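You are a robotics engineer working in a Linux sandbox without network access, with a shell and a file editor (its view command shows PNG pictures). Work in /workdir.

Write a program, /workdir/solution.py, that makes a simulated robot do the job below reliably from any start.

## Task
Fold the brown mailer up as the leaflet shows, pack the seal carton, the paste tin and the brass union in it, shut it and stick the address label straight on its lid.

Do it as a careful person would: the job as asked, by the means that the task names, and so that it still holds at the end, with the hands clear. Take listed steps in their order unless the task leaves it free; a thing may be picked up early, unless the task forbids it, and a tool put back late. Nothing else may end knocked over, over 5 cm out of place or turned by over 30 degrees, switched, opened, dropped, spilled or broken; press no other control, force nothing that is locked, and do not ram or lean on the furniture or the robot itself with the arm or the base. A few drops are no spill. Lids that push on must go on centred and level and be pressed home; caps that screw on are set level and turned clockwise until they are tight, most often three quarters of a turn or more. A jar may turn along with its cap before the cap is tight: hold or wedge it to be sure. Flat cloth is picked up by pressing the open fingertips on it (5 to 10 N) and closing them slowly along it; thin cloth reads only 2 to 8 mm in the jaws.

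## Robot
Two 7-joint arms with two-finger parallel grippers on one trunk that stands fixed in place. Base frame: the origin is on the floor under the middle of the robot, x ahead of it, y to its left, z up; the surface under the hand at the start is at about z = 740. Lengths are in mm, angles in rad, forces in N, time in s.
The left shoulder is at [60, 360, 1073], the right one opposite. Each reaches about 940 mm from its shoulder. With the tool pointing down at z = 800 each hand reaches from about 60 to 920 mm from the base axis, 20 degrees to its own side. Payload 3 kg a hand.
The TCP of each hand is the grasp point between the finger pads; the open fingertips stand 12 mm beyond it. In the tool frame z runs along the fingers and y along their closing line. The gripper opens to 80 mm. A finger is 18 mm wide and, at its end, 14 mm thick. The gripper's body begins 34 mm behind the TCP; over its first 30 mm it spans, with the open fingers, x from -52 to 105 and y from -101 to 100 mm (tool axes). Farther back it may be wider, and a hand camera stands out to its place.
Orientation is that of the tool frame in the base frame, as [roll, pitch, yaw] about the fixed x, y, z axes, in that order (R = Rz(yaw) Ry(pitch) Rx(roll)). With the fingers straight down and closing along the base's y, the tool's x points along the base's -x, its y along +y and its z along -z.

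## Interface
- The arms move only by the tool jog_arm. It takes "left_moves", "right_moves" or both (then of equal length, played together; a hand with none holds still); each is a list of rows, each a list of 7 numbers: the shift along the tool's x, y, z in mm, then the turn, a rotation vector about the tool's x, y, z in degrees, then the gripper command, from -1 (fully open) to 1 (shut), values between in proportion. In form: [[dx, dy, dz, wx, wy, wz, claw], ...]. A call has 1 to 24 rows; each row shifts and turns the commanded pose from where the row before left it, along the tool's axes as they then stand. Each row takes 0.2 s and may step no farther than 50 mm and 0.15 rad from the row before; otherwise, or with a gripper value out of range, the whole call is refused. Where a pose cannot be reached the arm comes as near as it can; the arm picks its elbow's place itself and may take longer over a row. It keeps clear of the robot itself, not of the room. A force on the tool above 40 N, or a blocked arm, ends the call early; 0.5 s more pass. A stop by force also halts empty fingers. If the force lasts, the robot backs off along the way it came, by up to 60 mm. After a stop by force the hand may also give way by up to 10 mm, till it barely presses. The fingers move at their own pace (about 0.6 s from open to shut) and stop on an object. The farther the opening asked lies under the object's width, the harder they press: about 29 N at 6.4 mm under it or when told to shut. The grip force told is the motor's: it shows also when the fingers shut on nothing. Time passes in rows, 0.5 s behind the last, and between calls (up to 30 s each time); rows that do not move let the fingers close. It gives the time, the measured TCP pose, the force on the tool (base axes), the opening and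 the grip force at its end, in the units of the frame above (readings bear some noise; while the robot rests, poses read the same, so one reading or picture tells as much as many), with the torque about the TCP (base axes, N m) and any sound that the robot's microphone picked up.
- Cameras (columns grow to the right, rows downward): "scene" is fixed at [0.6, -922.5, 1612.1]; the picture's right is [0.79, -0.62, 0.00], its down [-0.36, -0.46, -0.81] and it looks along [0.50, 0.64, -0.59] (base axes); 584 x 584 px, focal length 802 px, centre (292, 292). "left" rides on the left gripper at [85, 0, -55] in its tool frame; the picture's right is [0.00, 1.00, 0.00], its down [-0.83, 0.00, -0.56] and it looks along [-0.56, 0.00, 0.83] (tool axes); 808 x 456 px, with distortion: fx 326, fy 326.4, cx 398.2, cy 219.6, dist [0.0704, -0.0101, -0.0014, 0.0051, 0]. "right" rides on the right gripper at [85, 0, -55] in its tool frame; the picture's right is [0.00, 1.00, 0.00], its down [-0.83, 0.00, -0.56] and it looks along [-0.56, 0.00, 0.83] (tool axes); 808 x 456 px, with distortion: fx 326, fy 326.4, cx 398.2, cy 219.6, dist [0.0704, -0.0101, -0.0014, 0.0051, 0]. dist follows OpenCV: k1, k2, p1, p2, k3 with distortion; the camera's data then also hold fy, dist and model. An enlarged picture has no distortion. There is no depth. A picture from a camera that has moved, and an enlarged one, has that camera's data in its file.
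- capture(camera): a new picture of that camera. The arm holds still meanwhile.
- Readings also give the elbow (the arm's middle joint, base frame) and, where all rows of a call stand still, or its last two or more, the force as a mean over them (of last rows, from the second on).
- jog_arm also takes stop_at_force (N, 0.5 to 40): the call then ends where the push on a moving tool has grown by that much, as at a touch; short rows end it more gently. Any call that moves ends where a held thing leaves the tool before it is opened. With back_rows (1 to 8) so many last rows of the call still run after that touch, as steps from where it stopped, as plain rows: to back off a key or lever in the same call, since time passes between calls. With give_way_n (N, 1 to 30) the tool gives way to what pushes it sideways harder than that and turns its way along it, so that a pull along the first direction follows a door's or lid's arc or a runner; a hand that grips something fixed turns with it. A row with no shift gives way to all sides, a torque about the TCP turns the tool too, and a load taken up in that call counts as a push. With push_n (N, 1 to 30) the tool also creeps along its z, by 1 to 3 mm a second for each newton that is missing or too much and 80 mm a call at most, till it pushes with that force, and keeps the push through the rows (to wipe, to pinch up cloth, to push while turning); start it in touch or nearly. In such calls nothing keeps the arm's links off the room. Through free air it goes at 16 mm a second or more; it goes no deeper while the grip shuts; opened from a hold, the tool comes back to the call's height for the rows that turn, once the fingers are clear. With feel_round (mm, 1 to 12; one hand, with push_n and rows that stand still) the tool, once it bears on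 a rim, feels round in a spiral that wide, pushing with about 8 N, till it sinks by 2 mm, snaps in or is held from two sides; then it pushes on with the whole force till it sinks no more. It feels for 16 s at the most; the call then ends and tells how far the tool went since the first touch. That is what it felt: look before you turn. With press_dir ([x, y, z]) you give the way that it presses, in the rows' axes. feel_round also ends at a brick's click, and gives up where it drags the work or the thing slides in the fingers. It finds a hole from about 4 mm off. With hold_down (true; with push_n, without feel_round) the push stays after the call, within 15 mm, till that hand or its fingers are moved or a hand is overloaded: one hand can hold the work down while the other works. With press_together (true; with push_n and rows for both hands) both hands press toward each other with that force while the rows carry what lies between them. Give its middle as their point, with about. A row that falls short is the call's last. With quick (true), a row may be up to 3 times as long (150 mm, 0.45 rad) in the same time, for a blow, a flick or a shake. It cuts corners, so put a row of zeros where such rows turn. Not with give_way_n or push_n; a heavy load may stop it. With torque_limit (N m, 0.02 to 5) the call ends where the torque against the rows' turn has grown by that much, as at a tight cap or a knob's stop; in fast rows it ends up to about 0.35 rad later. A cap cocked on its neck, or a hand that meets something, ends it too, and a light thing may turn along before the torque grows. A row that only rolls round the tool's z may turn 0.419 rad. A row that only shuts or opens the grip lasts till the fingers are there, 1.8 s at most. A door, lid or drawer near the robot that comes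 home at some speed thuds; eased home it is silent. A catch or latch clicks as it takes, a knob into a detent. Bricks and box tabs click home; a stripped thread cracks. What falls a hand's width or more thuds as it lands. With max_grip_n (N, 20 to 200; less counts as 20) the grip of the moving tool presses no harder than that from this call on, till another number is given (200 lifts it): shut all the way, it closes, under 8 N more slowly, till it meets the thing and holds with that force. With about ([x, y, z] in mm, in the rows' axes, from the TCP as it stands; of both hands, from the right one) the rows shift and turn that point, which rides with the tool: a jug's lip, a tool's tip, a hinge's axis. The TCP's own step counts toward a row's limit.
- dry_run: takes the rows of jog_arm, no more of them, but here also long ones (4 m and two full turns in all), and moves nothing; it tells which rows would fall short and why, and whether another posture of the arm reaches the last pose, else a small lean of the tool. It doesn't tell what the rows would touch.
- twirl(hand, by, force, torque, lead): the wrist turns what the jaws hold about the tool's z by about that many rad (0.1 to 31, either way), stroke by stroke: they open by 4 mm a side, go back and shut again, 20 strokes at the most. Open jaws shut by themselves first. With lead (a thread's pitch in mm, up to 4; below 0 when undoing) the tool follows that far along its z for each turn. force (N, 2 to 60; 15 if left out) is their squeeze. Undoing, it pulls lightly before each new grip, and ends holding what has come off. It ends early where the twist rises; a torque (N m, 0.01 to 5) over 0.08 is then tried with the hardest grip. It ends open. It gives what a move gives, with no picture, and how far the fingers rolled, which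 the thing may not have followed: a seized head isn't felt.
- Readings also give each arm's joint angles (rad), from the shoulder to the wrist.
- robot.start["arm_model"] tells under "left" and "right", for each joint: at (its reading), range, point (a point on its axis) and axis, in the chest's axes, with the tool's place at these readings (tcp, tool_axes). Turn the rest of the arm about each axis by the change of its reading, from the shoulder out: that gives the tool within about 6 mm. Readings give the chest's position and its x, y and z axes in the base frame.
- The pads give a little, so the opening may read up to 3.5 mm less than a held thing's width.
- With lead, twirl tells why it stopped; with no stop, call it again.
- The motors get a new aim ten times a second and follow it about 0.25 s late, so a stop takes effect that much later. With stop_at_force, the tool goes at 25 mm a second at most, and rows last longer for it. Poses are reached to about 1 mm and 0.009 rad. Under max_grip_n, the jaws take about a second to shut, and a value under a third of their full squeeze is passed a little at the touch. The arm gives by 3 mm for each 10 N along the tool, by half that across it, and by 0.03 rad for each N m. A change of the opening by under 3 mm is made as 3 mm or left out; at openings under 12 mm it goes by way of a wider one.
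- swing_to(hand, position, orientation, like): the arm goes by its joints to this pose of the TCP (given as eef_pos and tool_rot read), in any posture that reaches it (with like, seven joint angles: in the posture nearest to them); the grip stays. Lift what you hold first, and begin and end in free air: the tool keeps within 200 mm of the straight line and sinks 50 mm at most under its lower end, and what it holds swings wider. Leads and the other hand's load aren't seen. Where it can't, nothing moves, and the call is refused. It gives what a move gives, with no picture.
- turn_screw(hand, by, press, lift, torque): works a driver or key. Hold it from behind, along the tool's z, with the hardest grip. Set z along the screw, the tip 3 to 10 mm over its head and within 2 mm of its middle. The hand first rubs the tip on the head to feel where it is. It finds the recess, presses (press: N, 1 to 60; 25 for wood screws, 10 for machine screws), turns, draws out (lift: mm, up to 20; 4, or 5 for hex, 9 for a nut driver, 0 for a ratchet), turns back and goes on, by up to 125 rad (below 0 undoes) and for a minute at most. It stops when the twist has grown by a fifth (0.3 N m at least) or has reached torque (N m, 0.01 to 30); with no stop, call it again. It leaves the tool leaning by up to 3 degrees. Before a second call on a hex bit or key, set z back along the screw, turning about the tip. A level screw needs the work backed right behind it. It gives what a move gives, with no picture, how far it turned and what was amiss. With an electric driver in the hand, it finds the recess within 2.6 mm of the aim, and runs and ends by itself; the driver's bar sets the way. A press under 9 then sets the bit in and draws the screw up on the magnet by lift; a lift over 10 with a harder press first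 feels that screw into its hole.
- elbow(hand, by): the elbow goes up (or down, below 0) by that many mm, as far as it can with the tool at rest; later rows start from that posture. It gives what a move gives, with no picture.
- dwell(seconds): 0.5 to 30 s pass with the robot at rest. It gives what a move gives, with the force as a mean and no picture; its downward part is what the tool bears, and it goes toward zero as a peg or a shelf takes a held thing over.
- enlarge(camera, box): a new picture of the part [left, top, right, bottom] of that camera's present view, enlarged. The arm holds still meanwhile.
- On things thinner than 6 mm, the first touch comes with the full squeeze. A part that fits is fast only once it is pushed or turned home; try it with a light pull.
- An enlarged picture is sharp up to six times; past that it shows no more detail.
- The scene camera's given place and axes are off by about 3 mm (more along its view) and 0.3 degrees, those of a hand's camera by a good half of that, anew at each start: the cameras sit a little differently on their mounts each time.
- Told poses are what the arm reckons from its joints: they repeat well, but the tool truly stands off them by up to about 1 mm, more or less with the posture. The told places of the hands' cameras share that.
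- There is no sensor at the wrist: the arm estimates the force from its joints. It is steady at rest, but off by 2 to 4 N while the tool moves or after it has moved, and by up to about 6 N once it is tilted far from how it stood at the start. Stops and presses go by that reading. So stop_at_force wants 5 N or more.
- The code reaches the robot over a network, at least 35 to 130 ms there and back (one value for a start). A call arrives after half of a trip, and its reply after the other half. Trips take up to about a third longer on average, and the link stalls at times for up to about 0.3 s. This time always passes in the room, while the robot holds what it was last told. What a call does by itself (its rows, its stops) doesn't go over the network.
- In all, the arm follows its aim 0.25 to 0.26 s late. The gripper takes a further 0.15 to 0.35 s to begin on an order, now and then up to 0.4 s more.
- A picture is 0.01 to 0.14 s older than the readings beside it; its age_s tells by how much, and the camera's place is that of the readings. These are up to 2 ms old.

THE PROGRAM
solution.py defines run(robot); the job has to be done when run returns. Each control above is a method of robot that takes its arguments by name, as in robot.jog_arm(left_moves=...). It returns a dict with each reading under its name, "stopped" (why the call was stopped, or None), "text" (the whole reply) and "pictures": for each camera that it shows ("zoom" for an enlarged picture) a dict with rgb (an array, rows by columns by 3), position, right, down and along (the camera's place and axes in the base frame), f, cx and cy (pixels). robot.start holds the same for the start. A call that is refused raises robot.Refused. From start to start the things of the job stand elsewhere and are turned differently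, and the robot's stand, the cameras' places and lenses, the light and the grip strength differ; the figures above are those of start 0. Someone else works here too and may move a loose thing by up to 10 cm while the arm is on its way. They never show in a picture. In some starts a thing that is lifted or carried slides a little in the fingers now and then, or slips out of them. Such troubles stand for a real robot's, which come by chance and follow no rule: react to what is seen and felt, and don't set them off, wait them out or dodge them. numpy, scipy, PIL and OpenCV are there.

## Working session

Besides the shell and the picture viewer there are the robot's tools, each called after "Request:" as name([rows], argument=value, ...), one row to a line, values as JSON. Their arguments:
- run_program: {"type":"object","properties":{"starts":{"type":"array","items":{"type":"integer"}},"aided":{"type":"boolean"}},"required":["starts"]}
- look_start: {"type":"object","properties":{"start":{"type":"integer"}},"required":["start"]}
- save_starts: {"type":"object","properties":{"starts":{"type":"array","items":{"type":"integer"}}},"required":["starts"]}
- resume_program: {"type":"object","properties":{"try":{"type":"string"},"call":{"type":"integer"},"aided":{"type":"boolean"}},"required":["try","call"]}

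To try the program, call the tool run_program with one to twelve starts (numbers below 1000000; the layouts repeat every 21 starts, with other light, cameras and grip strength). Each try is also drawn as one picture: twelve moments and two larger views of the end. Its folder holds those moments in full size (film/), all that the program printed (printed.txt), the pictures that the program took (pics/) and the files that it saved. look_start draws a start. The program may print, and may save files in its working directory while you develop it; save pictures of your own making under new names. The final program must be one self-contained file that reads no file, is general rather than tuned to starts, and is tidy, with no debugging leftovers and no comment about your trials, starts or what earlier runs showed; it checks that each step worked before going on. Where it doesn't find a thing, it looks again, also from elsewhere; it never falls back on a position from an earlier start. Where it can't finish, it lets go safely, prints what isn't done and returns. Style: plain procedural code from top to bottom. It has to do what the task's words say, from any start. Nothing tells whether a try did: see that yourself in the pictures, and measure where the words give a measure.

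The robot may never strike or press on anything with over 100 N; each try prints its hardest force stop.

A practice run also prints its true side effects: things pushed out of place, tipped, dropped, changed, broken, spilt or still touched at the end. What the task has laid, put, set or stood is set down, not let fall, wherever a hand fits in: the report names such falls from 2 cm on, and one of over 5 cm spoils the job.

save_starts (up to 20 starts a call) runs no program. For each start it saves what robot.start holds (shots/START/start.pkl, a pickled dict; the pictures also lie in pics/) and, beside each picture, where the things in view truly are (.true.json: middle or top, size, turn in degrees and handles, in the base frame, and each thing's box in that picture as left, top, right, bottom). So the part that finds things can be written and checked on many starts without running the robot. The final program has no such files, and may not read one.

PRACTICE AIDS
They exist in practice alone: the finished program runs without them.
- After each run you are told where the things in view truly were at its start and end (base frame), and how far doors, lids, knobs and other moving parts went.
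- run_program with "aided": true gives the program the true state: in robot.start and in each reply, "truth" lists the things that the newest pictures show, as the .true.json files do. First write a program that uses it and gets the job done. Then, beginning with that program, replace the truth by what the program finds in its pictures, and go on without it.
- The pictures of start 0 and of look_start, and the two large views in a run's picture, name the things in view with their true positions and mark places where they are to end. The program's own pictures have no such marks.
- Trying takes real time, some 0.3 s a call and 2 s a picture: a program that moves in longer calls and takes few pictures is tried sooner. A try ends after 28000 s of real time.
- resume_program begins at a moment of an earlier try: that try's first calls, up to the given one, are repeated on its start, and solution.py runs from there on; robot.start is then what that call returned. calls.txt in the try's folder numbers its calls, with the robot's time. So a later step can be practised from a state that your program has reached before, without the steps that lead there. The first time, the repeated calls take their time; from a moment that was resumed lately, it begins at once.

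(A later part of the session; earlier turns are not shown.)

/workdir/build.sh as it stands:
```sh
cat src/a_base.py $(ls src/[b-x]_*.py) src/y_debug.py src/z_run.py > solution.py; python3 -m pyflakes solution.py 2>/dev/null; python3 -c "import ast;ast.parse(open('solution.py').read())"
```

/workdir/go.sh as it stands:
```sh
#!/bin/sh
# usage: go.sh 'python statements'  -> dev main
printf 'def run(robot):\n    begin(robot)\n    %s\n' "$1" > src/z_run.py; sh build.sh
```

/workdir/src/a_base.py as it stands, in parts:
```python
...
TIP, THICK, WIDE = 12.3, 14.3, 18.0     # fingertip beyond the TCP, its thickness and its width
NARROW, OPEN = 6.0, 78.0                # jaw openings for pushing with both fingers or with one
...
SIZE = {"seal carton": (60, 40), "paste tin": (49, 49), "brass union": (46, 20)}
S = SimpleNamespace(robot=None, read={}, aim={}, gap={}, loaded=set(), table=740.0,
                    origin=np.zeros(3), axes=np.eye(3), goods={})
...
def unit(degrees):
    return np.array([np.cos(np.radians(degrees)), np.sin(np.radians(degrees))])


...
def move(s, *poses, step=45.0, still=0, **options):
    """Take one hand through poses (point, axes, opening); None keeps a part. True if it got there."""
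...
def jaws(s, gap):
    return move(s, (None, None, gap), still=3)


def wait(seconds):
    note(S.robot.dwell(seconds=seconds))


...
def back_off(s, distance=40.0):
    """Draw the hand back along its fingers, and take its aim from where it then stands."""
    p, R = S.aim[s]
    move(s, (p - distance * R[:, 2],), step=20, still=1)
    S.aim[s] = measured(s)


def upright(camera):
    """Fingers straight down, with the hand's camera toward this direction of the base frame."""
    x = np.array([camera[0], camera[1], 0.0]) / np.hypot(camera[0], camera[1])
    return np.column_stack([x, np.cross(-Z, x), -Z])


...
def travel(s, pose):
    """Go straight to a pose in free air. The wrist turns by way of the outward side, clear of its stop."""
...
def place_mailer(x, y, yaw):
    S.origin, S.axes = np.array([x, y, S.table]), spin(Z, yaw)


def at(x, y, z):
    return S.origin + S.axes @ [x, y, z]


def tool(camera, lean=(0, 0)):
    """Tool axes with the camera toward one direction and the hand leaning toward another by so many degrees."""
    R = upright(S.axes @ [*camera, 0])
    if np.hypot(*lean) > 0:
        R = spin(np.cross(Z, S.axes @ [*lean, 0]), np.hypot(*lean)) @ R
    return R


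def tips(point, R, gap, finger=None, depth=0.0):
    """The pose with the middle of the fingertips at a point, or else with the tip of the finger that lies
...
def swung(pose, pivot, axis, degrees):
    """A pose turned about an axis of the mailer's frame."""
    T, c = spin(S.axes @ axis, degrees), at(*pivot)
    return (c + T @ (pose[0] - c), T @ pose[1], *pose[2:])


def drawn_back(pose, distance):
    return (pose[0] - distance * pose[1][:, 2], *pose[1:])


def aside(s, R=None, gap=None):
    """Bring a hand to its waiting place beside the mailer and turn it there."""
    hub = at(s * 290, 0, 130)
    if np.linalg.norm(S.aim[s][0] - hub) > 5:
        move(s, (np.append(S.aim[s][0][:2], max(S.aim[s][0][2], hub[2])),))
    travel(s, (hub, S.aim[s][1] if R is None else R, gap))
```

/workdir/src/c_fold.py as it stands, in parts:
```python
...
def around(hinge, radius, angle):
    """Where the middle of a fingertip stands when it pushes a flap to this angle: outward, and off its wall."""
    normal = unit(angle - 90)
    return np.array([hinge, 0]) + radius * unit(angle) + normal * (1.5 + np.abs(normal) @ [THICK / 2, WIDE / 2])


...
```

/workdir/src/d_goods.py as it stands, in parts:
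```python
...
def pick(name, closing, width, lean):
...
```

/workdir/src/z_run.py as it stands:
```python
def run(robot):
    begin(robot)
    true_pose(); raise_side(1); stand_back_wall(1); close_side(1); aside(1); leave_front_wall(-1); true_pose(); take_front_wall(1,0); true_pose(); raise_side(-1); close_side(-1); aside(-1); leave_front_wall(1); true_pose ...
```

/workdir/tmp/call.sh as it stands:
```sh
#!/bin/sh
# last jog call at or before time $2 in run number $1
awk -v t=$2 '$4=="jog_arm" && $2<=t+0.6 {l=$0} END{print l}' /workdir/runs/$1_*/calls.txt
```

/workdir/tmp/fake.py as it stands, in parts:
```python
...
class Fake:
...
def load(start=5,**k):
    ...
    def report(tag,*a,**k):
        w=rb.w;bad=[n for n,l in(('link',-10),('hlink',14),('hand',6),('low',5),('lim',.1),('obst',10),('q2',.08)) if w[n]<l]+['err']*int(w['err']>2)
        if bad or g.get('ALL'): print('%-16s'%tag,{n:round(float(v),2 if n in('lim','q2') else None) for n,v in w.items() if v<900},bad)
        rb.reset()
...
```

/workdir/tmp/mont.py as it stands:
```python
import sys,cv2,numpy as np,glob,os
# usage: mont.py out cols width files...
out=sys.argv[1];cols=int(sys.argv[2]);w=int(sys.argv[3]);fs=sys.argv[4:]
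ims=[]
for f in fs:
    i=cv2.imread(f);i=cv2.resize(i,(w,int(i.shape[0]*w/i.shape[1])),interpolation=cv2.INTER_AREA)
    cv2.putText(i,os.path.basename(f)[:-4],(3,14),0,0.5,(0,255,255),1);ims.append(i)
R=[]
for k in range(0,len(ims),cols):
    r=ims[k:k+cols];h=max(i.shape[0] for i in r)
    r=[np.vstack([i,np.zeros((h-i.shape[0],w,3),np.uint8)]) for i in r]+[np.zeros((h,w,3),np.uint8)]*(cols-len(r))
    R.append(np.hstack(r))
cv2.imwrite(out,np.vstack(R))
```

Request:
resume_program(try="037_start5", call=230, aided=true)

```text
start 5: the program ran to its end; ended at 514 s after 155 calls; force stops 0; side effects: none; picture: runs/041_start5/film.png
truly, at the start (base frame, mm): brown mailer middle [568.0, 37.0, 741.0], turned -88.0 degrees; seal carton middle [861.0, 227.0, 748.0], turned 61.0 degrees; brown mailer inside top [572.0, 37.0, 743.0], turned -88.0 degrees; paste tin middle [662.0, 410.0, 748.0], turned -124.0 degrees; brass union middle [528.0, 280.0, 748.0], turned 19.0 degrees; address label middle [795.0, -230.0, 815.0], turned -116.0 degrees; brown mailer right inner wall middle [574.0, -150.0, 741.0], turned to 0.0 degrees (shut 90.0, open 0.0); brown mailer right wall top middle [573.0, -118.0, 741.0], turned to 0.0 degrees (shut 90.0, open 0.0); brown mailer right back ear middle [653.0, -74.0, 741.0], turned to 0.0 degrees (shut 90.0, open 0.0); brown mailer right outer wall middle [572.0, -86.0, 741.0], turned to -0.0 degrees (shut 90.0, open 0.0); brown mailer left inner wall middle [561.0, 223.0, 741.0], turned to 0.0 degrees (shut 90.0, open 0.0); brown mailer left wall top middle [563.0, 192.0, 741.0], turned to 0.0 degrees (shut 90.0, open 0.0); brown mailer right lid wing middle [735.0, -61.0, 741.0], turned to 0.0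 degrees (shut 90.0, open 0.0); brown mailer left front ear middle [483.0, 147.0, 741.0], turned to -0.0 degrees (shut 90.0, open 0.0); label feeder middle [836.0, -250.0, 777.0], turned -116.0 degrees; brown mailer left outer wall middle [564.0, 159.0, 741.0], turned to -0.0 degrees (shut 90.0, open 0.0)
truly, at the end (base frame, mm): brown mailer middle [561.0, 154.0, 741.0], turned -91.0 degrees; seal carton middle [760.0, 384.0, 748.0], turned 61.0 degrees; brown mailer inside top [565.0, 154.0, 743.0], turned -91.0 degrees; paste tin middle [790.0, 471.0, 749.0], turned -124.0 degrees; brass union middle [700.0, 490.0, 748.0], turned 19.0 degrees; address label middle [795.0, -230.0, 815.0], turned -116.0 degrees; brown mailer right lid wing middle [613.0, 50.0, 852.0], turned to 0.0 degrees (shut 90.0, open 0.0); brown mailer left lid wing middle [617.0, 256.0, 852.0], turned to 0.5 degrees (shut 90.0, open 0.0); brown mailer right wall top middle [559.0, 64.0, 800.0], turned to 87.0 degrees (shut 90.0, open 0.0); brown mailer left wall top middle [563.0, 244.0, 800.0], turned to 87.7 degrees (shut 90.0, open 0.0); brown mailer right outer wall middle [559.0, 61.0, 771.0], turned to 89.5 degrees (shut 90.0, open 0.0); brown mailer left outer wall middle [564.0, 248.0, 771.0], turned to 89.5 degrees (shut 90.0, open 0.0); brown mailer left front ear middle [534.0, 245.0, 769.0], turned to 89.5 degrees (shut 90.0, open 0.0); brown mailer right inner wall middle [559.0, 68.0, 771.0], turned to 92.3 degrees (shut 90.0, open 0.0); brown mailer left back ear middle [594.0, 244.0, 769.0], turned to 89.5 degrees (shut 90.0, open 0.0); brown mailer left inner wall middle [563.0, 241.0, 771.0], turned to 91.6 degrees (shut 90.0, open 0.0)
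truly, parts that move: brown mailer right inner wall turns from 90 (shut) to 0 (open) degrees: 0 at the start, 0 to 110.1 on the way, 92.3 at the end; brown mailer right wall top turns from 90 (shut) to 0 (open) degrees: 0 at the start, -0.1 to 99.1 on the way, 87 at the end; brown mailer right back ear turns from 90 (shut) to 0 (open) degrees: 0 at the start, 0 to 93.7 on the way, 89.5 at the end; brown mailer right outer wall turns from 90 (shut) to 0 (open) degrees: -0 at the start, -0 to 90.5 on the way, 89.5 at the end; brown mailer left inner wall turns from 90 (shut) to 0 (open) degrees: 0 at the start, 0 to 111.9 on the way, 91.6 at the end; brown mailer left wall top turns from 90 (shut) to 0 (open) degrees: 0 at the start, 0 to 99.4 on the way, 87.7 at the end; brown mailer right lid wing turns from 90 (shut) to 0 (open) degrees: 0 at the start, 0 to 0 on the way, 0 at the end; brown mailer left front ear turns from 90 (shut) to 0 (open) degrees: -0 at the start, -0 to 93.6 on the way, 89.5 at the end
Router=90 Rtop=87 | d [-2.  0.  1.] -90.0 0 L [-1.  1. 11.] R [ 6. -7. 20.] o 3 6 q3 0.3 0.2
side done      t=419 b=88 f=90 LbE=92 LfE=94 RfE=90 Rinner=93 Router=90 Rtop=87 | d [-2.  0.  2.] -90.0 0 L [-3. -2. 12.] R [ 1.  0. -0.] o 3 5 q3 0.3 0.2
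pose [561.3 155. ] -90.3
wall taken     t=439 b=88 f=90 LfE=94 RbE=90 RfE=90 Rinner=93 Router=90 Rtop=87 | d [ 0. -0.  2.] -91.0 0 L [ 0. -1. -0.] R [1. 1. 2.] o 40 3 q3 0.1 0.5
pose [561.4 155.1] -90.9
tipped         t=446 b=88 f=90 LfE=94 RbE=90 Rinner=93 Router=90 Rtop=87 | d [ 1.  4. 34.] -91.0 0 L [ 0. -1.  0.] R [ 3. -1. -1.] o 78 3 q3 -0.1 0.5
under          t=452 f=90 LbE=92 LfE=94 Linner=3 Louter=8 Ltop=4 RbE=90 Rinner=93 Router=90 Rtop=87 | d [ 0. -0.  2.] -91.0 0 L [ 0.  0. -0.] R [ 2. -3.  6.] o 78 3 q3 0.1 0.5
side up        t=456 f=90 LfE=94 Linner=6 Louter=82 Ltop=6 RbE=90 Rinner=92 Router=90 Rtop=87 | d [1. 1. 2.] -91.0 0 L [ 1. -1. -0.] R [ 0. -2.  6.] o 35 3 q3 0.1 0.5
side rest      t=461 b=88 f=90 LfE=94 RbE=90 Rinner=92 Router=90 Rtop=87 | d [ 0. -0.  2.] -91.0 0 L [ 1. -1.  1.] R [ 3. -2.  4.] o 78 3 q3 -0.1 0.5
over           t=471 f=90 LbE=92 LfE=94 Linner=12 Louter=90 Ltop=54 Rinner=92 Router=90 Rtop=87 | d [1. 1. 2.] -92.0 0 L [-1. -1.  1.] R [2. 0. 7.] o 55 3 q3 0.1 0.5
150            t=481 f=90 LbE=91 LfE=92 Linner=50 Louter=90 Ltop=99 RbE=90 Rinner=92 Router=90 Rtop=87 | d [ 0. -0.  1.] -91.0 0 L [ 0.  1. -0.] R [ 5. -2.  7.] o 27 3 q3 -0.2 0.5
squeeze        t=485 f=90 LbE=90 LfE=90 Linner=112 Louter=90 Ltop=68 Rinner=92 Router=90 Rtop=87 | d [2. 1. 2.] -91.0 0 L [-8. -0.  4.] R [ 9. -1.  8.] o 11 3 q3 -0.4 0.5
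    heard: click, click
squeeze 2      t=489 f=90 LbE=90 LfE=90 Linner=100 Louter=90 Ltop=80 Rinner=92 Router=90 Rtop=87 | d [3. 1. 1.] -91.0 0 L [-5. -5. 26.] R [8. 1. 6.] o 11 3 q3 -0.4 0.5
top            t=498 f=90 LbE=90 LfE=90 Linner=99 Louter=90 Ltop=80 Rinner=92 Router=90 Rtop=87 | d [0. 1. 1.] -91.0 0 L [-0. -4. 10.] R [3. 1. 4.] o 5 3 q3 -0.3 0.5
top            t=500 f=90 LbE=90 LfE=90 Linner=92 Louter=90 Ltop=89 Rinner=92 Router=90 Rtop=87 | d [1. 1. 1.] -91.0 0 L [-0. -6. 20.] R [3. 2. 2.] o 5 3 q3 -0.3 0.5
side done      t=505 f=90 LfE=90 Linner=92 Louter=90 Ltop=88 RbE=90 Rinner=92 Router=90 Rtop=87 | d [ 0. -0.  2.] -91.0 0 L [ 1. -1. -0.] R [ 3. -1.  2.] o 5 3 q3 -0.4 0.5
pose [561.4 154.4] -91.5
end            t=513 LbE=90 LfE=90 Linner=92 Louter=90 Ltop=88 Rinner=92 Router=90 Rtop=87 | d [ 0. -0.  1.] -91.0 0 L [ 0. -2.  1.] R [ 1.  0. -1.] o 5 40 q3 -0.5 0.8
```

```bash
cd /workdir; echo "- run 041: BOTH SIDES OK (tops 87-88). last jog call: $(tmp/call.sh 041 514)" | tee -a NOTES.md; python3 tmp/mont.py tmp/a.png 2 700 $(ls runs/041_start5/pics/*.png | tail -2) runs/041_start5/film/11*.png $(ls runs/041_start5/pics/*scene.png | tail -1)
```

```text
- run 041: BOTH SIDES OK (tops 87-88). last jog call: 380 513.4 s jog_arm
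```

View /workdir/tmp/a.png

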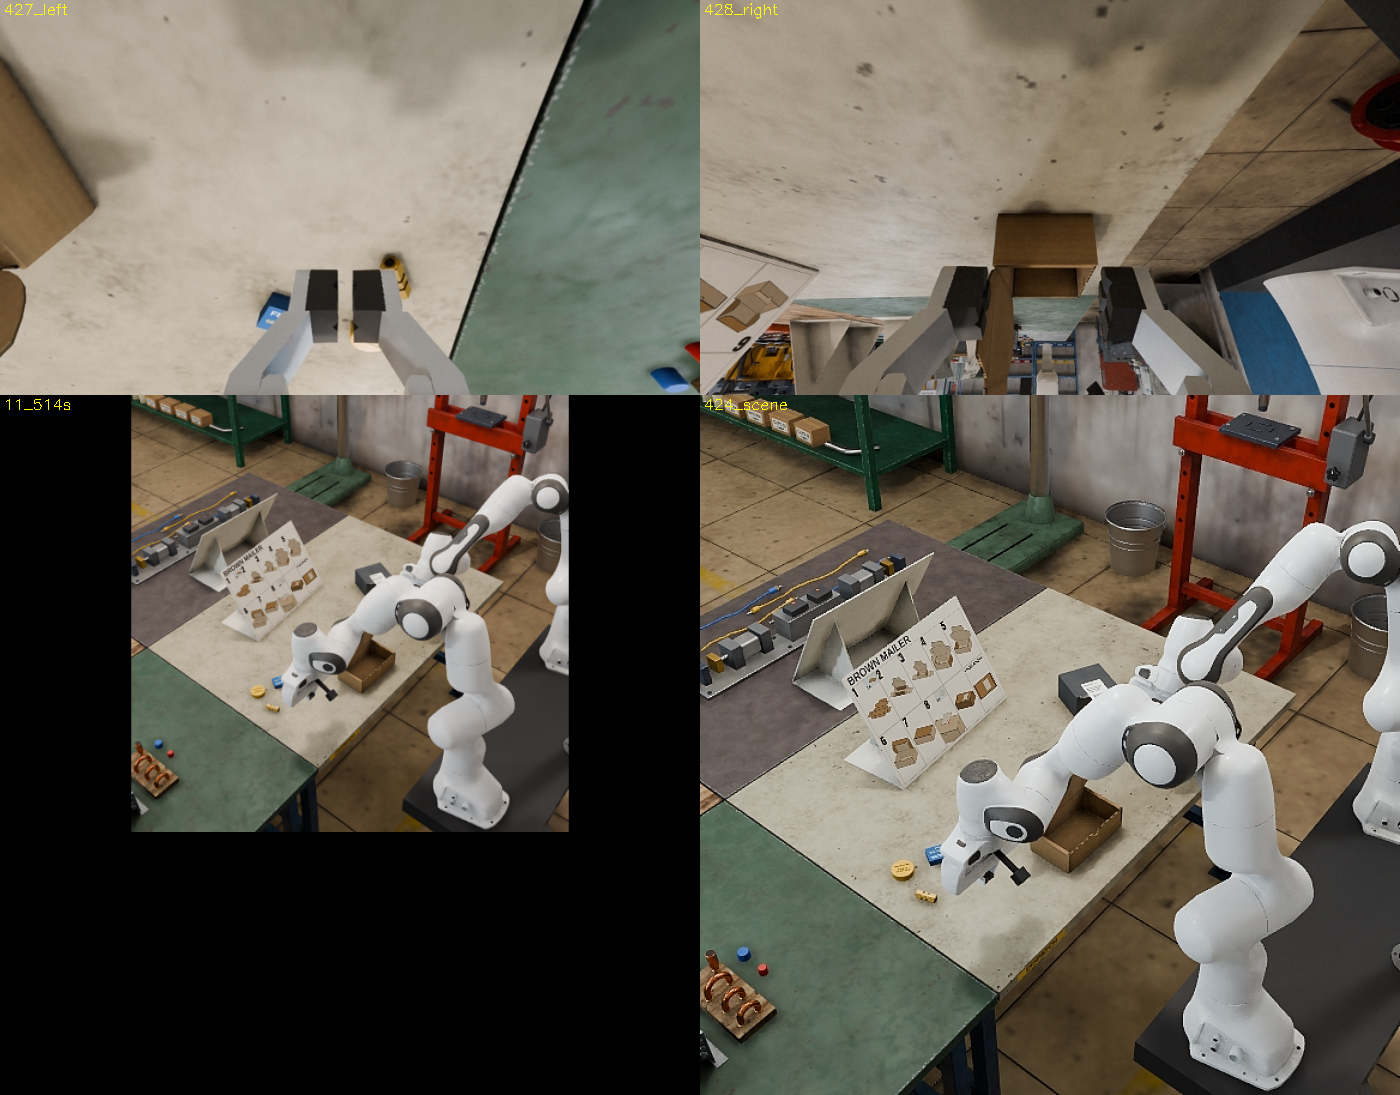

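```bash
cd /workdir
cat >> src/d_goods.py <<'E'


def pack(name, x, y, lean):
    spot, yaw = S.goods[name]
    closing, width = (yaw + 90, SIZE[name][1]) if name == "seal carton" else (yaw, SIZE[name][0])
    pick(name, 90 if name == "paste tin" else closing, width, lean)

    def inside(x, y, z):
        return tips((x, y, z), tool((0, -1), (0, -lean)), 0)

    low = 18.5 + 0.43 * lean
    travel(-1, inside(-215, y - 15, 34))
    move(-1, inside(-200, y - 15, 82), inside(x, y - 0.16 * lean * 6, 82))
    move(-1, inside(x, y, low + 5), step=20)
    move(-1, inside(x, y, low), step=3)
    move(-1, (None, None, width + 6), still=3, max_grip_n=200)
    report("packed", ("left",))
    move(-1, drawn_back(S.aim[-1], 62), step=20)
    move(-1, (at(-230, -30, 110),))
E
cat > src/e_shut.py <<'E'


# ---------------------------------------------------------------- shutting

LID_CREASE = np.array([55.5, 59.8])     # y and z, with the back wall standing
LID, TUCK = 103.4, 51.3


def take_side_wall(s):
    grip = tips((s * 90, -24, 34), tool((0, -1), (0, -22)), 40)
    aside(s, grip[1], 40)
    move(s, (at(s * 200, -60, 110),), drawn_back(grip, 55))
    move(s, grip, step=12)
    jaws(s, 0)
    move(s, (grip[0] - 2 * Z,), step=1.5)


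def leave_side_wall(s):
    jaws(s, 40)
    back_off(s, 55)
    move(s, (at(s * 200, -60, 110),))
    aside(s)


def fold_wing(s):
    def pushing(angle):
        x, off = around(82, 38, angle)
        give = np.interp(angle, [0, 60, 90, 150], [0, -4, 0, 6])
        return tips((s * x, LID_CREASE[0] - off + give, LID_CREASE[1] + 50), tool((0, -1), (s * 25, 0)), OPEN,
                    (-s, 0), THICK / 2)

    aside(s, pushing(0)[1], OPEN)
    move(s, (pushing(-25)[0] + s * 50 * S.axes[:, 0],), pushing(-25))
    move(s, *[pushing(a) for a in range(-10, 81, 10)], step=8)
    report("wing 80")
    move(s, *[pushing(a) for a in range(90, 161, 10)], step=8)
    wait(8)
    report("wing")
    move(s, *[pushing(a) for a in range(150, 59, -15)], step=10)
    aside(s)
    report("wing rest")


def fold_tuck():
    """Take the tuck flap by its faces and roll it forward, bearing down so that the mailer stays put."""
    crease = (0, LID_CREASE[0] + 1, LID_CREASE[1] + LID)

    def held(angle, gap=0.0):
        p, R, gap = swung((at(*crease) + 40 * Z, tool((-1, 0)), gap), crease, X, angle)
        return p + S.axes @ [0, 8, -2] * min(angle / 20, 1), R, gap

    aside(-1, tool((-1, 0)), 60)
    move(-1, (at(-200, 30, 250),), drawn_back(held(0, 60), 45))
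    move(-1, held(0, 60), step=12)
    jaws(-1, 0)
    move(-1, *[held(a) for a in range(5, 46, 5)])
    report("tuck 45")
    move(-1, *[held(a) for a in range(50, 86, 5)])
    wait(5)
    report("tuck")
    move(-1, *[held(a) for a in range(78, 44, -8)])
    jaws(-1, 40)
    back_off(-1, 60)
    report("tuck rest")


def on_lid(lid, along):
    return LID_CREASE + along * unit(90 + lid) + 1.5 * unit(lid)


def on_tuck(lid, tuck, along):
    return LID_CREASE + LID * unit(90 + lid) + along * unit(90 + lid + tuck) + 1.5 * unit(lid + tuck)


def straddling(lid, tuck):
    """One fingertip on the tuck flap, the other at the same height on the lid."""
    y, z = on_tuck(lid, tuck, 34)
    gap = on_lid(lid, (z - on_lid(lid, 0)[1]) / unit(lid)[0])[0] - y
    return tips((0, y, z), tool((-1, 0)), gap, (0, -1))


def shut_lid():
    def near(lid, tuck, gap=50):
        y, z = on_tuck(lid, tuck, 34)
        return tips((0, y, z), tool((-1, 0)), gap, (0, -1))

    move(-1, (near(0, 45)[0] + 50 * Z, tool((-1, 0)), 50))
    move(-1, near(0, 40), near(3, 60), near(6, 80), near(12, 95), near(22, 104), step=6)
    report("tuck down")
    for lid in (32, 40, 47, 53, 58, 62, 67):
        move(-1, straddling(lid, 110), step=5, still=1)
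        report("lid %d" % lid)
    move(-1, tips((0, 18, 73), tool((-1, 0)), OPEN, (0, 1)), step=5, still=1)
    move(-1, tips((0, -25, 68), tool((-1, 0)), OPEN, (0, 1)), step=6)
    report("lid low")
    move(-1, tips((0, -30, 58), tool((-1, 0)), OPEN, (0, 1)), step=2)
    wait(10)
    report("lid pressed")
    back_off(-1, 60)
    report("lid rest")
E
cat > tmp/t4.py <<'E'
import sys;sys.path.insert(0,'tmp')
from fake import *
g,rb=load();globals().update(g);g['ALL']=len(sys.argv)>1
place_mailer(560,150,-90)
travel(-1,(np.array([550,400,1000.]),upright([0,1])));aside(1,tool((1,0)));aside(-1,tool((0,-1)));g['report']('go')
S.goods={'seal carton':(np.array([760,384.]),61),'paste tin':(np.array([790,471.]),0),'brass union':(np.array([700,490.]),19)}
pack('brass union',15,-31,0);pack('paste tin',31,7,10);pack('seal carton',-36,-8,0)
take_side_wall(1);fold_wing(-1);leave_side_wall(1);take_side_wall(-1);fold_wing(1);leave_side_wall(-1);fold_tuck();shut_lid()
E
python3 tmp/t4.py all; ./go.sh 'true_pose(); true_goods(); pack("brass union",15,-31,0);pack("paste tin",31,7,10);pack("seal carton",-36,-8,0); true_pose(); take_side_wall(1);fold_wing(-1);leave_side_wall(1);true_pose();take_side_wall(-1);fold_wing(1);leave_side_wall(-1);true_pose();fold_tuck();true_pose();shut_lid();true_pose()'
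```

```text
go               {'link': 296, 'hlink': 299, 'low': 164, 'lim': 0.45, 'err': 0, 'q2': -0.3} ['q2']
picked           {'link': 362, 'hlink': 404, 'low': 51, 'lim': 0.71, 'err': 0, 'q2': 0.27} []
packed           {'link': 121, 'hlink': 140, 'hand': 120, 'low': 65, 'lim': 0.49, 'err': 0, 'q2': 0.2} []
picked           {'link': 124, 'hlink': 141, 'hand': 120, 'low': 47, 'lim': 0.54, 'err': 0, 'q2': 0.19} []
packed           {'link': 130, 'hlink': 124, 'hand': 104, 'low': 65, 'lim': 0.5, 'err': 0, 'q2': 0.26} []
picked           {'link': 135, 'hlink': 124, 'hand': 104, 'low': 51, 'lim': 0.43, 'err': 0, 'q2': 0.18} []
packed           {'link': 157, 'hlink': 188, 'low': 65, 'lim': 0.56, 'err': 0, 'q2': 0.25} []
wing 80          {'link': 140, 'hlink': 130, 'hand': 78, 'low': 60, 'lim': 0.54, 'err': 0, 'q2': 0.14} []
wing             {'link': 123, 'hlink': 100, 'hand': 63, 'low': 89, 'lim': 0.75, 'err': 0, 'q2': 0.35} []
wing rest        {'link': 125, 'hlink': 100, 'hand': 63, 'low': 89, 'lim': 0.75, 'err': 0, 'q2': 0.27} []
wing 80          {'link': 130, 'hlink': 130, 'hand': 78, 'low': 60, 'lim': 0.28, 'err': 0, 'q2': 0.18} []
wing             {'link': 107, 'hlink': 100, 'hand': 63, 'low': 89, 'lim': 0.95, 'err': 0, 'q2': 0.58} []
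wing rest        {'link': 107, 'hlink': 100, 'hand': 63, 'low': 89, 'lim': 0.74, 'err': 0, 'q2': 0.32} []
tuck 45          {'link': 153, 'hlink': 185, 'hand': 159, 'low': 77, 'lim': 0.22, 'err': 0, 'q2': 0.05} ['q2']
tuck             {'link': 197, 'hlink': 181, 'hand': 159, 'low': 66, 'lim': 0.28, 'err': 0, 'q2': 0.2} []
tuck rest        {'link': 194, 'hlink': 181, 'hand': 159, 'low': 77, 'lim': 0.31, 'err': 0, 'q2': 0.02} ['q2']
tuck down        {'link': 151, 'hlink': 181, 'hand': 159, 'low': 183, 'lim': 0.6, 'err': 0, 'q2': 0.03} ['q2']
lid 32           {'link': 154, 'hlink': 176, 'hand': 159, 'low': 168, 'lim': 0.78, 'err': 0, 'q2': 0.29} []
lid 40           {'link': 158, 'hlink': 173, 'hand': 159, 'low': 157, 'lim': 0.76, 'err': 0, 'q2': 0.3} []
lid 47           {'link': 161, 'hlink': 171, 'hand': 159, 'low': 146, 'lim': 0.75, 'err': 0, 'q2': 0.31} []
lid 53           {'link': 164, 'hlink': 169, 'hand': 160, 'low': 136, 'lim': 0.75, 'err': 0, 'q2': 0.34} []
lid 58           {'link': 166, 'hlink': 168, 'hand': 161, 'low': 128, 'lim': 0.76, 'err': 0, 'q2': 0.36} []
lid 62           {'link': 167, 'hlink': 167, 'hand': 162, 'low': 121, 'lim': 0.77, 'err': 0, 'q2': 0.38} []
lid 67           {'link': 168, 'hlink': 166, 'hand': 164, 'low': 113, 'lim': 0.78, 'err': 0, 'q2': 0.4} []
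lid low          {'link': 169, 'hlink': 166, 'hand': 164, 'low': 114, 'lim': 0.59, 'err': 0, 'q2': 0.31} []
lid pressed      {'link': 192, 'hlink': 171, 'low': 104, 'lim': 0.58, 'err': 0, 'q2': 0.31} []
lid rest         {'link': 181, 'hlink': 173, 'hand': 162, 'low': 124, 'lim': 0.57, 'err': 0, 'q2': 0.16} []
```

Request:
resume_program(try="041_start5", call=380, aided=true)

```text
start 5: the program ran to its end; ended at 729 s after 156 calls; force stops 1, the hardest at 47 N; side effects: spk mailer on the floor; picture: runs/042_start5/film.png
truly, at the start (base frame, mm): brown mailer middle [568.0, 37.0, 741.0], turned -88.0 degrees; seal carton middle [861.0, 227.0, 748.0], turned 61.0 degrees; brown mailer inside top [572.0, 37.0, 743.0], turned -88.0 degrees; paste tin middle [662.0, 410.0, 748.0], turned -124.0 degrees; brass union middle [528.0, 280.0, 748.0], turned 19.0 degrees; address label middle [795.0, -230.0, 815.0], turned -116.0 degrees; brown mailer right inner wall middle [574.0, -150.0, 741.0], turned to 0.0 degrees (shut 90.0, open 0.0); brown mailer right wall top middle [573.0, -118.0, 741.0], turned to 0.0 degrees (shut 90.0, open 0.0); brown mailer right back ear middle [653.0, -74.0, 741.0], turned to 0.0 degrees (shut 90.0, open 0.0); brown mailer right outer wall middle [572.0, -86.0, 741.0], turned to -0.0 degrees (shut 90.0, open 0.0); brown mailer left inner wall middle [561.0, 223.0, 741.0], turned to 0.0 degrees (shut 90.0, open 0.0); brown mailer left wall top middle [563.0, 192.0, 741.0], turned to 0.0 degrees (shut 90.0, open 0.0); brown mailer right lid wing middle [735.0, -61.0, 741.0], turned to 0.0 degrees (shut 90.0, open 0.0); brown mailer left front ear middle [483.0, 147.0, 741.0], turned to -0.0 degrees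 (shut 90.0, open 0.0); label feeder middle [836.0, -250.0, 777.0], turned -116.0 degrees; brown mailer left outer wall middle [564.0, 159.0, 741.0], turned to -0.0 degrees (shut 90.0, open 0.0)
truly, at the end (base frame, mm): brown mailer middle [459.0, 302.0, 1.0], turned -80.0 degrees; seal carton middle [562.0, 189.0, 748.0], turned -1.0 degrees; paste tin middle [680.0, 427.0, 749.0], turned -107.0 degrees; brass union middle [700.0, 489.0, 748.0], turned 18.0 degrees; address label middle [795.0, -230.0, 815.0], turned -116.0 degrees
truly, parts that move: brown mailer right inner wall turns from 90 (shut) to 0 (open) degrees: 0 at the start, 0 to 110.1 on the way, 85.4 at the end; brown mailer right wall top turns from 90 (shut) to 0 (open) degrees: 0 at the start, -0.1 to 99.1 on the way, 95 at the end; brown mailer right back ear turns from 90 (shut) to 0 (open) degrees: 0 at the start, 0 to 93.7 on the way, 89.5 at the end; brown mailer right outer wall turns from 90 (shut) to 0 (open) degrees: -0 at the start, -0 to 90.5 on the way, 89.5 at the end; brown mailer left inner wall turns from 90 (shut) to 0 (open) degrees: 0 at the start, 0 to 111.9 on the way, 85.4 at the end; brown mailer left wall top turns from 90 (shut) to 0 (open) degrees: 0 at the start, 0 to 99.4 on the way, 95 at the end; brown mailer right lid wing turns from 90 (shut) to 0 (open) degrees: 0 at the start, -23.3 to 6.4 on the way, -21.9 at the end; brown mailer left front ear turns from 90 (shut) to 0 (open) degrees: -0 at the start, -0 to 93.6 on the way, 89.5 at the end
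er=90 Ltop=94 lid=24 | d [1. 0. 2.] -110.0 0 L [-1.  0.  6.] R [ 1.  2. -0.] o 9 78 q3 -0.4 1.3
pose [434.7  92. ] -109.7
tuck 45        t=676 b=91 f=90 Linner=86 Lwing=2 Ltop=93 lid=29 Rinner=92 Rtop=88 | d [-1. 17.  1.] -109.0 0 L [ 0. -2.  1.] R [ 1.  1. -0.] o 0 78 q3 -0.3 1.3
tuck           t=684 b=91 f=90 Linner=86 Lwing=-3 Ltop=93 lid=55 Rinner=91 Rwing=-8 Rtop=88 tuck flap=7 | d [ 0. 67.  1.] -110.0 0 L [ 0. -3. -0.] R [0. 2. 0.] o 0 78 q3 -0.2 1.3
tuck rest      t=690 b=91 f=90 Ltop=93 lid=30 Rinner=91 Router=90 Rtop=88 | d [ 6. 30.  1.] -119.0 0 L [-0. -1. -1.] R [2. 2. 1.] o 40 78 q3 -0.3 1.3
pose [461.4  76.5] -118.7
tuck down      t=699 b=91 f=90 Linner=86 Ltop=93 lid=45 Rinner=91 Rtop=88 | d [-0. -1.  2.] -119.0 0 L [-0. -1.  3.] R [ 2.  1. -1.] o 50 78 q3 -0.5 1.3
lid 32         t=701 b=91 f=90 Linner=86 Lwing=-2 Ltop=93 lid=54 Rinner=91 Rwing=-7 Rtop=89 | d [-0. -1.  2.] -119.0 1 L [ 1. -1.  2.] R [ 2.  1. -1.] o 40 78 q3 -0.5 1.3
lid 40         t=702 b=91 f=90 Linner=86 Lwing=-7 Ltop=93 lid=61 Rinner=89 Rwing=-11 Rtop=90 | d [-0. -1.  3.] -119.0 1 L [2. 1. 3.] R [ 2.  1. -1.] o 44 78 q3 -0.5 1.3
lid 47         t=704 b=91 f=90 Linner=86 Lwing=-11 Ltop=94 lid=67 Rinner=88 Rwing=-14 Rtop=92 | d [-0. -1.  3.] -119.0 1 L [ 1. -0.  3.] R [ 1.  1. -0.] o 50 78 q3 -0.4 1.3
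lid 53         t=706 b=91 f=90 Linner=86 Lwing=-14 Ltop=95 lid=72 Rinner=86 Rwing=-15 Rtop=94 | d [-0. -1.  3.] -119.0 2 L [ 1. -0.  3.] R [ 1.  1. -0.] o 57 78 q3 -0.4 1.3
lid 58         t=707 b=91 f=90 Linner=85 Lwing=-17 Ltop=95 lid=77 Rinner=85 Rwing=-17 Rtop=95 | d [-0. -1.  3.] -119.0 2 L [3. 1. 4.] R [ 1.  1. -1.] o 64 78 q3 -0.5 1.3
lid 62         t=708 b=91 f=90 Linner=85 Lwing=-20 Louter=90 Ltop=95 lid=80 Rinner=85 Rwing=-20 Rtop=95 | d [-0. -1.  3.] -119.0 2 L [1. 0. 5.] R [ 1.  1. -1.] o 73 78 q3 -0.4 1.3
lid 67         t=710 b=91 f=90 Linner=85 Lwing=-23 Ltop=95 lid=86 Rinner=85 Rwing=-23 Rtop=95 | d [0. 1. 2.] -119.0 0 L [-1. -3.  3.] R [ 1.  2. -1.] o 80 78 q3 -0.4 1.3
lid low        t=714 b=91 f=90 Lwing=-18 Louter=90 Ltop=95 lid=77 Rinner=85 Rwing=-18 Rtop=95 | d [ -7. -50.   0.] -119.0 14 L [ 1. -1.  5.] R [ 1.  2. -1.] o 80 78 q3 -0.4 1.3
lid pressed    t=727 b=91 f=90 Lwing=-22 Louter=90 Ltop=95 lid=83 Rinner=85 Rwing=-22 Rtop=95 | d [ -4. -58.  -1.] -120.0 8 L [-1.  1. 16.] R [ 1.  2. -1.] o 80 78 q3 -0.4 1.3
    heard: thud, thud
lid rest       t=728  | d [-197. -110. -739.] -80.0 0 L [ 0. -1.  1.] R [ 1.  2. -2.] o 80 78 q3 -0.5 1.3
pose [459. 302.] -80.0
```

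```bash
cd /workdir; head -16 runs/042_start5/printed.txt | cut -c1-230; ls runs/042_start5/pics/*.png | head -14 | tr '\n' ' '; python3 tmp/mont.py tmp/a.png 2 600 $(ls runs/042_start5/pics/*_left.png | sed -n 2,5p)
```

```text
pose [561.3 154.3] -91.5
  !! left t=522 stopped in row 2 (left hand): the held thing left the tool; the commanded pose is now the  err [ 0.8  0.4 -0.7] [] [-0.   0.8 -0.2  1.8  0.2  0.6 -1.6]
picked         t=522  | d [ 0. -0.  1.] -91.0 0 L [-0. -1. -1.] R [ 3. -1.  1.] o 41 40 q3 -0.2 0.8
packed         t=530 b=89 f=90 LfE=90 Linner=92 Louter=90 Ltop=88 RfE=90 Rinner=92 Router=90 Rtop=87 | d [ 0. -0.  1.] -91.0 0 L [ 0. -2.  1.] R [3. 2. 1.] o 52 40 q3 -0.3 0.8
picked         t=541  | d [ 0. -0.  1.] -91.0 0 L [ 1. -0. -1.] R [ 1.  0. -0.] o 48 40 q3 -0.3 0.8
  !! left t=543 stopped in row 5 (left hand): the held thing left the tool; the commanded pose is now the  err [-33.7  73.5  -1. ] [] [ 0.3  0.6 -0.3  2.2  0.6  0.3 -0.6]
packed         t=552 b=89 f=90 Linner=92 Ltop=88 RfE=90 Rinner=92 Router=90 Rtop=87 | d [ 0. -0.  1.] -91.0 0 L [ 0. -0.  1.] R [ 2. -1. -2.] o 55 40 q3 -0.3 0.8
picked         t=564  | d [ 0. -0.  1.] -91.0 0 L [-0. -0. -1.] R [ 3. -2. -2.] o 39 40 q3 -0.6 0.8
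  !! left t=570 stopped in row 3 (left hand): the force on the tool passed its limit at 47 N (the readings err [ 0.3  9.6 23.2] [] [ 0.7  0.5 -0.4  2.2  0.4  0.5 -0. ]
packed         t=575 b=89 LbE=90 LfE=90 Linner=85 Louter=90 Ltop=95 lid=27 tuck flap=2 | d [  75. -138.   36.] -89.0 40 L [ 0. -1.  1.] R [2. 2. 0.] o 46 40 q3 -0.4 0.8
pose [434.9  93.1] -110.0
wing 80        t=600 f=90 Linner=85 Lwing=13 Louter=90 Ltop=94 RbE=90 RfE=90 Rinner=92 Router=90 Rtop=88 | d [-0. -2.  2.] -109.0 1 L [0. 3. 2.] R [ 2. -2.  4.] o 78 9 q3 -0.3 2.4
wing           t=611 Linner=85 Lwing=2 Louter=90 Ltop=94 RbE=90 RfE=90 Rinner=92 Router=90 Rtop=88 | d [-1. -1.  2.] -109.0 1 L [-1.  0.  1.] R [-1. -2.  3.] o 78 9 q3 -0.2 2.5
wing rest      t=616 b=91 f=90 lid=24 RbE=90 RfE=90 Rinner=92 Router=90 Rtop=88 | d [0. 0. 2.] -110.0 1 L [ 1.  0. -0.] R [0. 1. 4.] o 78 9 q3 -0.5 2.5
pose [435.3  93. ] -109.7
wing 80        t=639 f=90 LbE=90 LfE=90 Linner=86 Lwing=2 Louter=90 Ltop=94 lid=37 Rinner=92 Rwing=6 Router=90 Rtop=88 | d [ 1. -1.  2.] -110.0 0 L [ 1. -3.  6.] R [2. 3. 2.] o 9 78 q3 -0.4 1.9
runs/042_start5/pics/426_scene.png runs/042_start5/pics/427_left.png runs/042_start5/pics/428_right.png runs/042_start5/pics/438_left.png runs/042_start5/pics/451_left.png runs/042_start5/pics/464_left.png runs/042_start5/pics/467_scene.png runs/042_start5/pics/468_left.png runs/042_start5/pics/469_right.png runs/042_start5/pics/480_left.png runs/042_start5/pics/481_right.png runs/042_start5/pics/485_left.png runs/042_start5/pics/486_right.png runs/042_start5/pics/490_left.png 
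```

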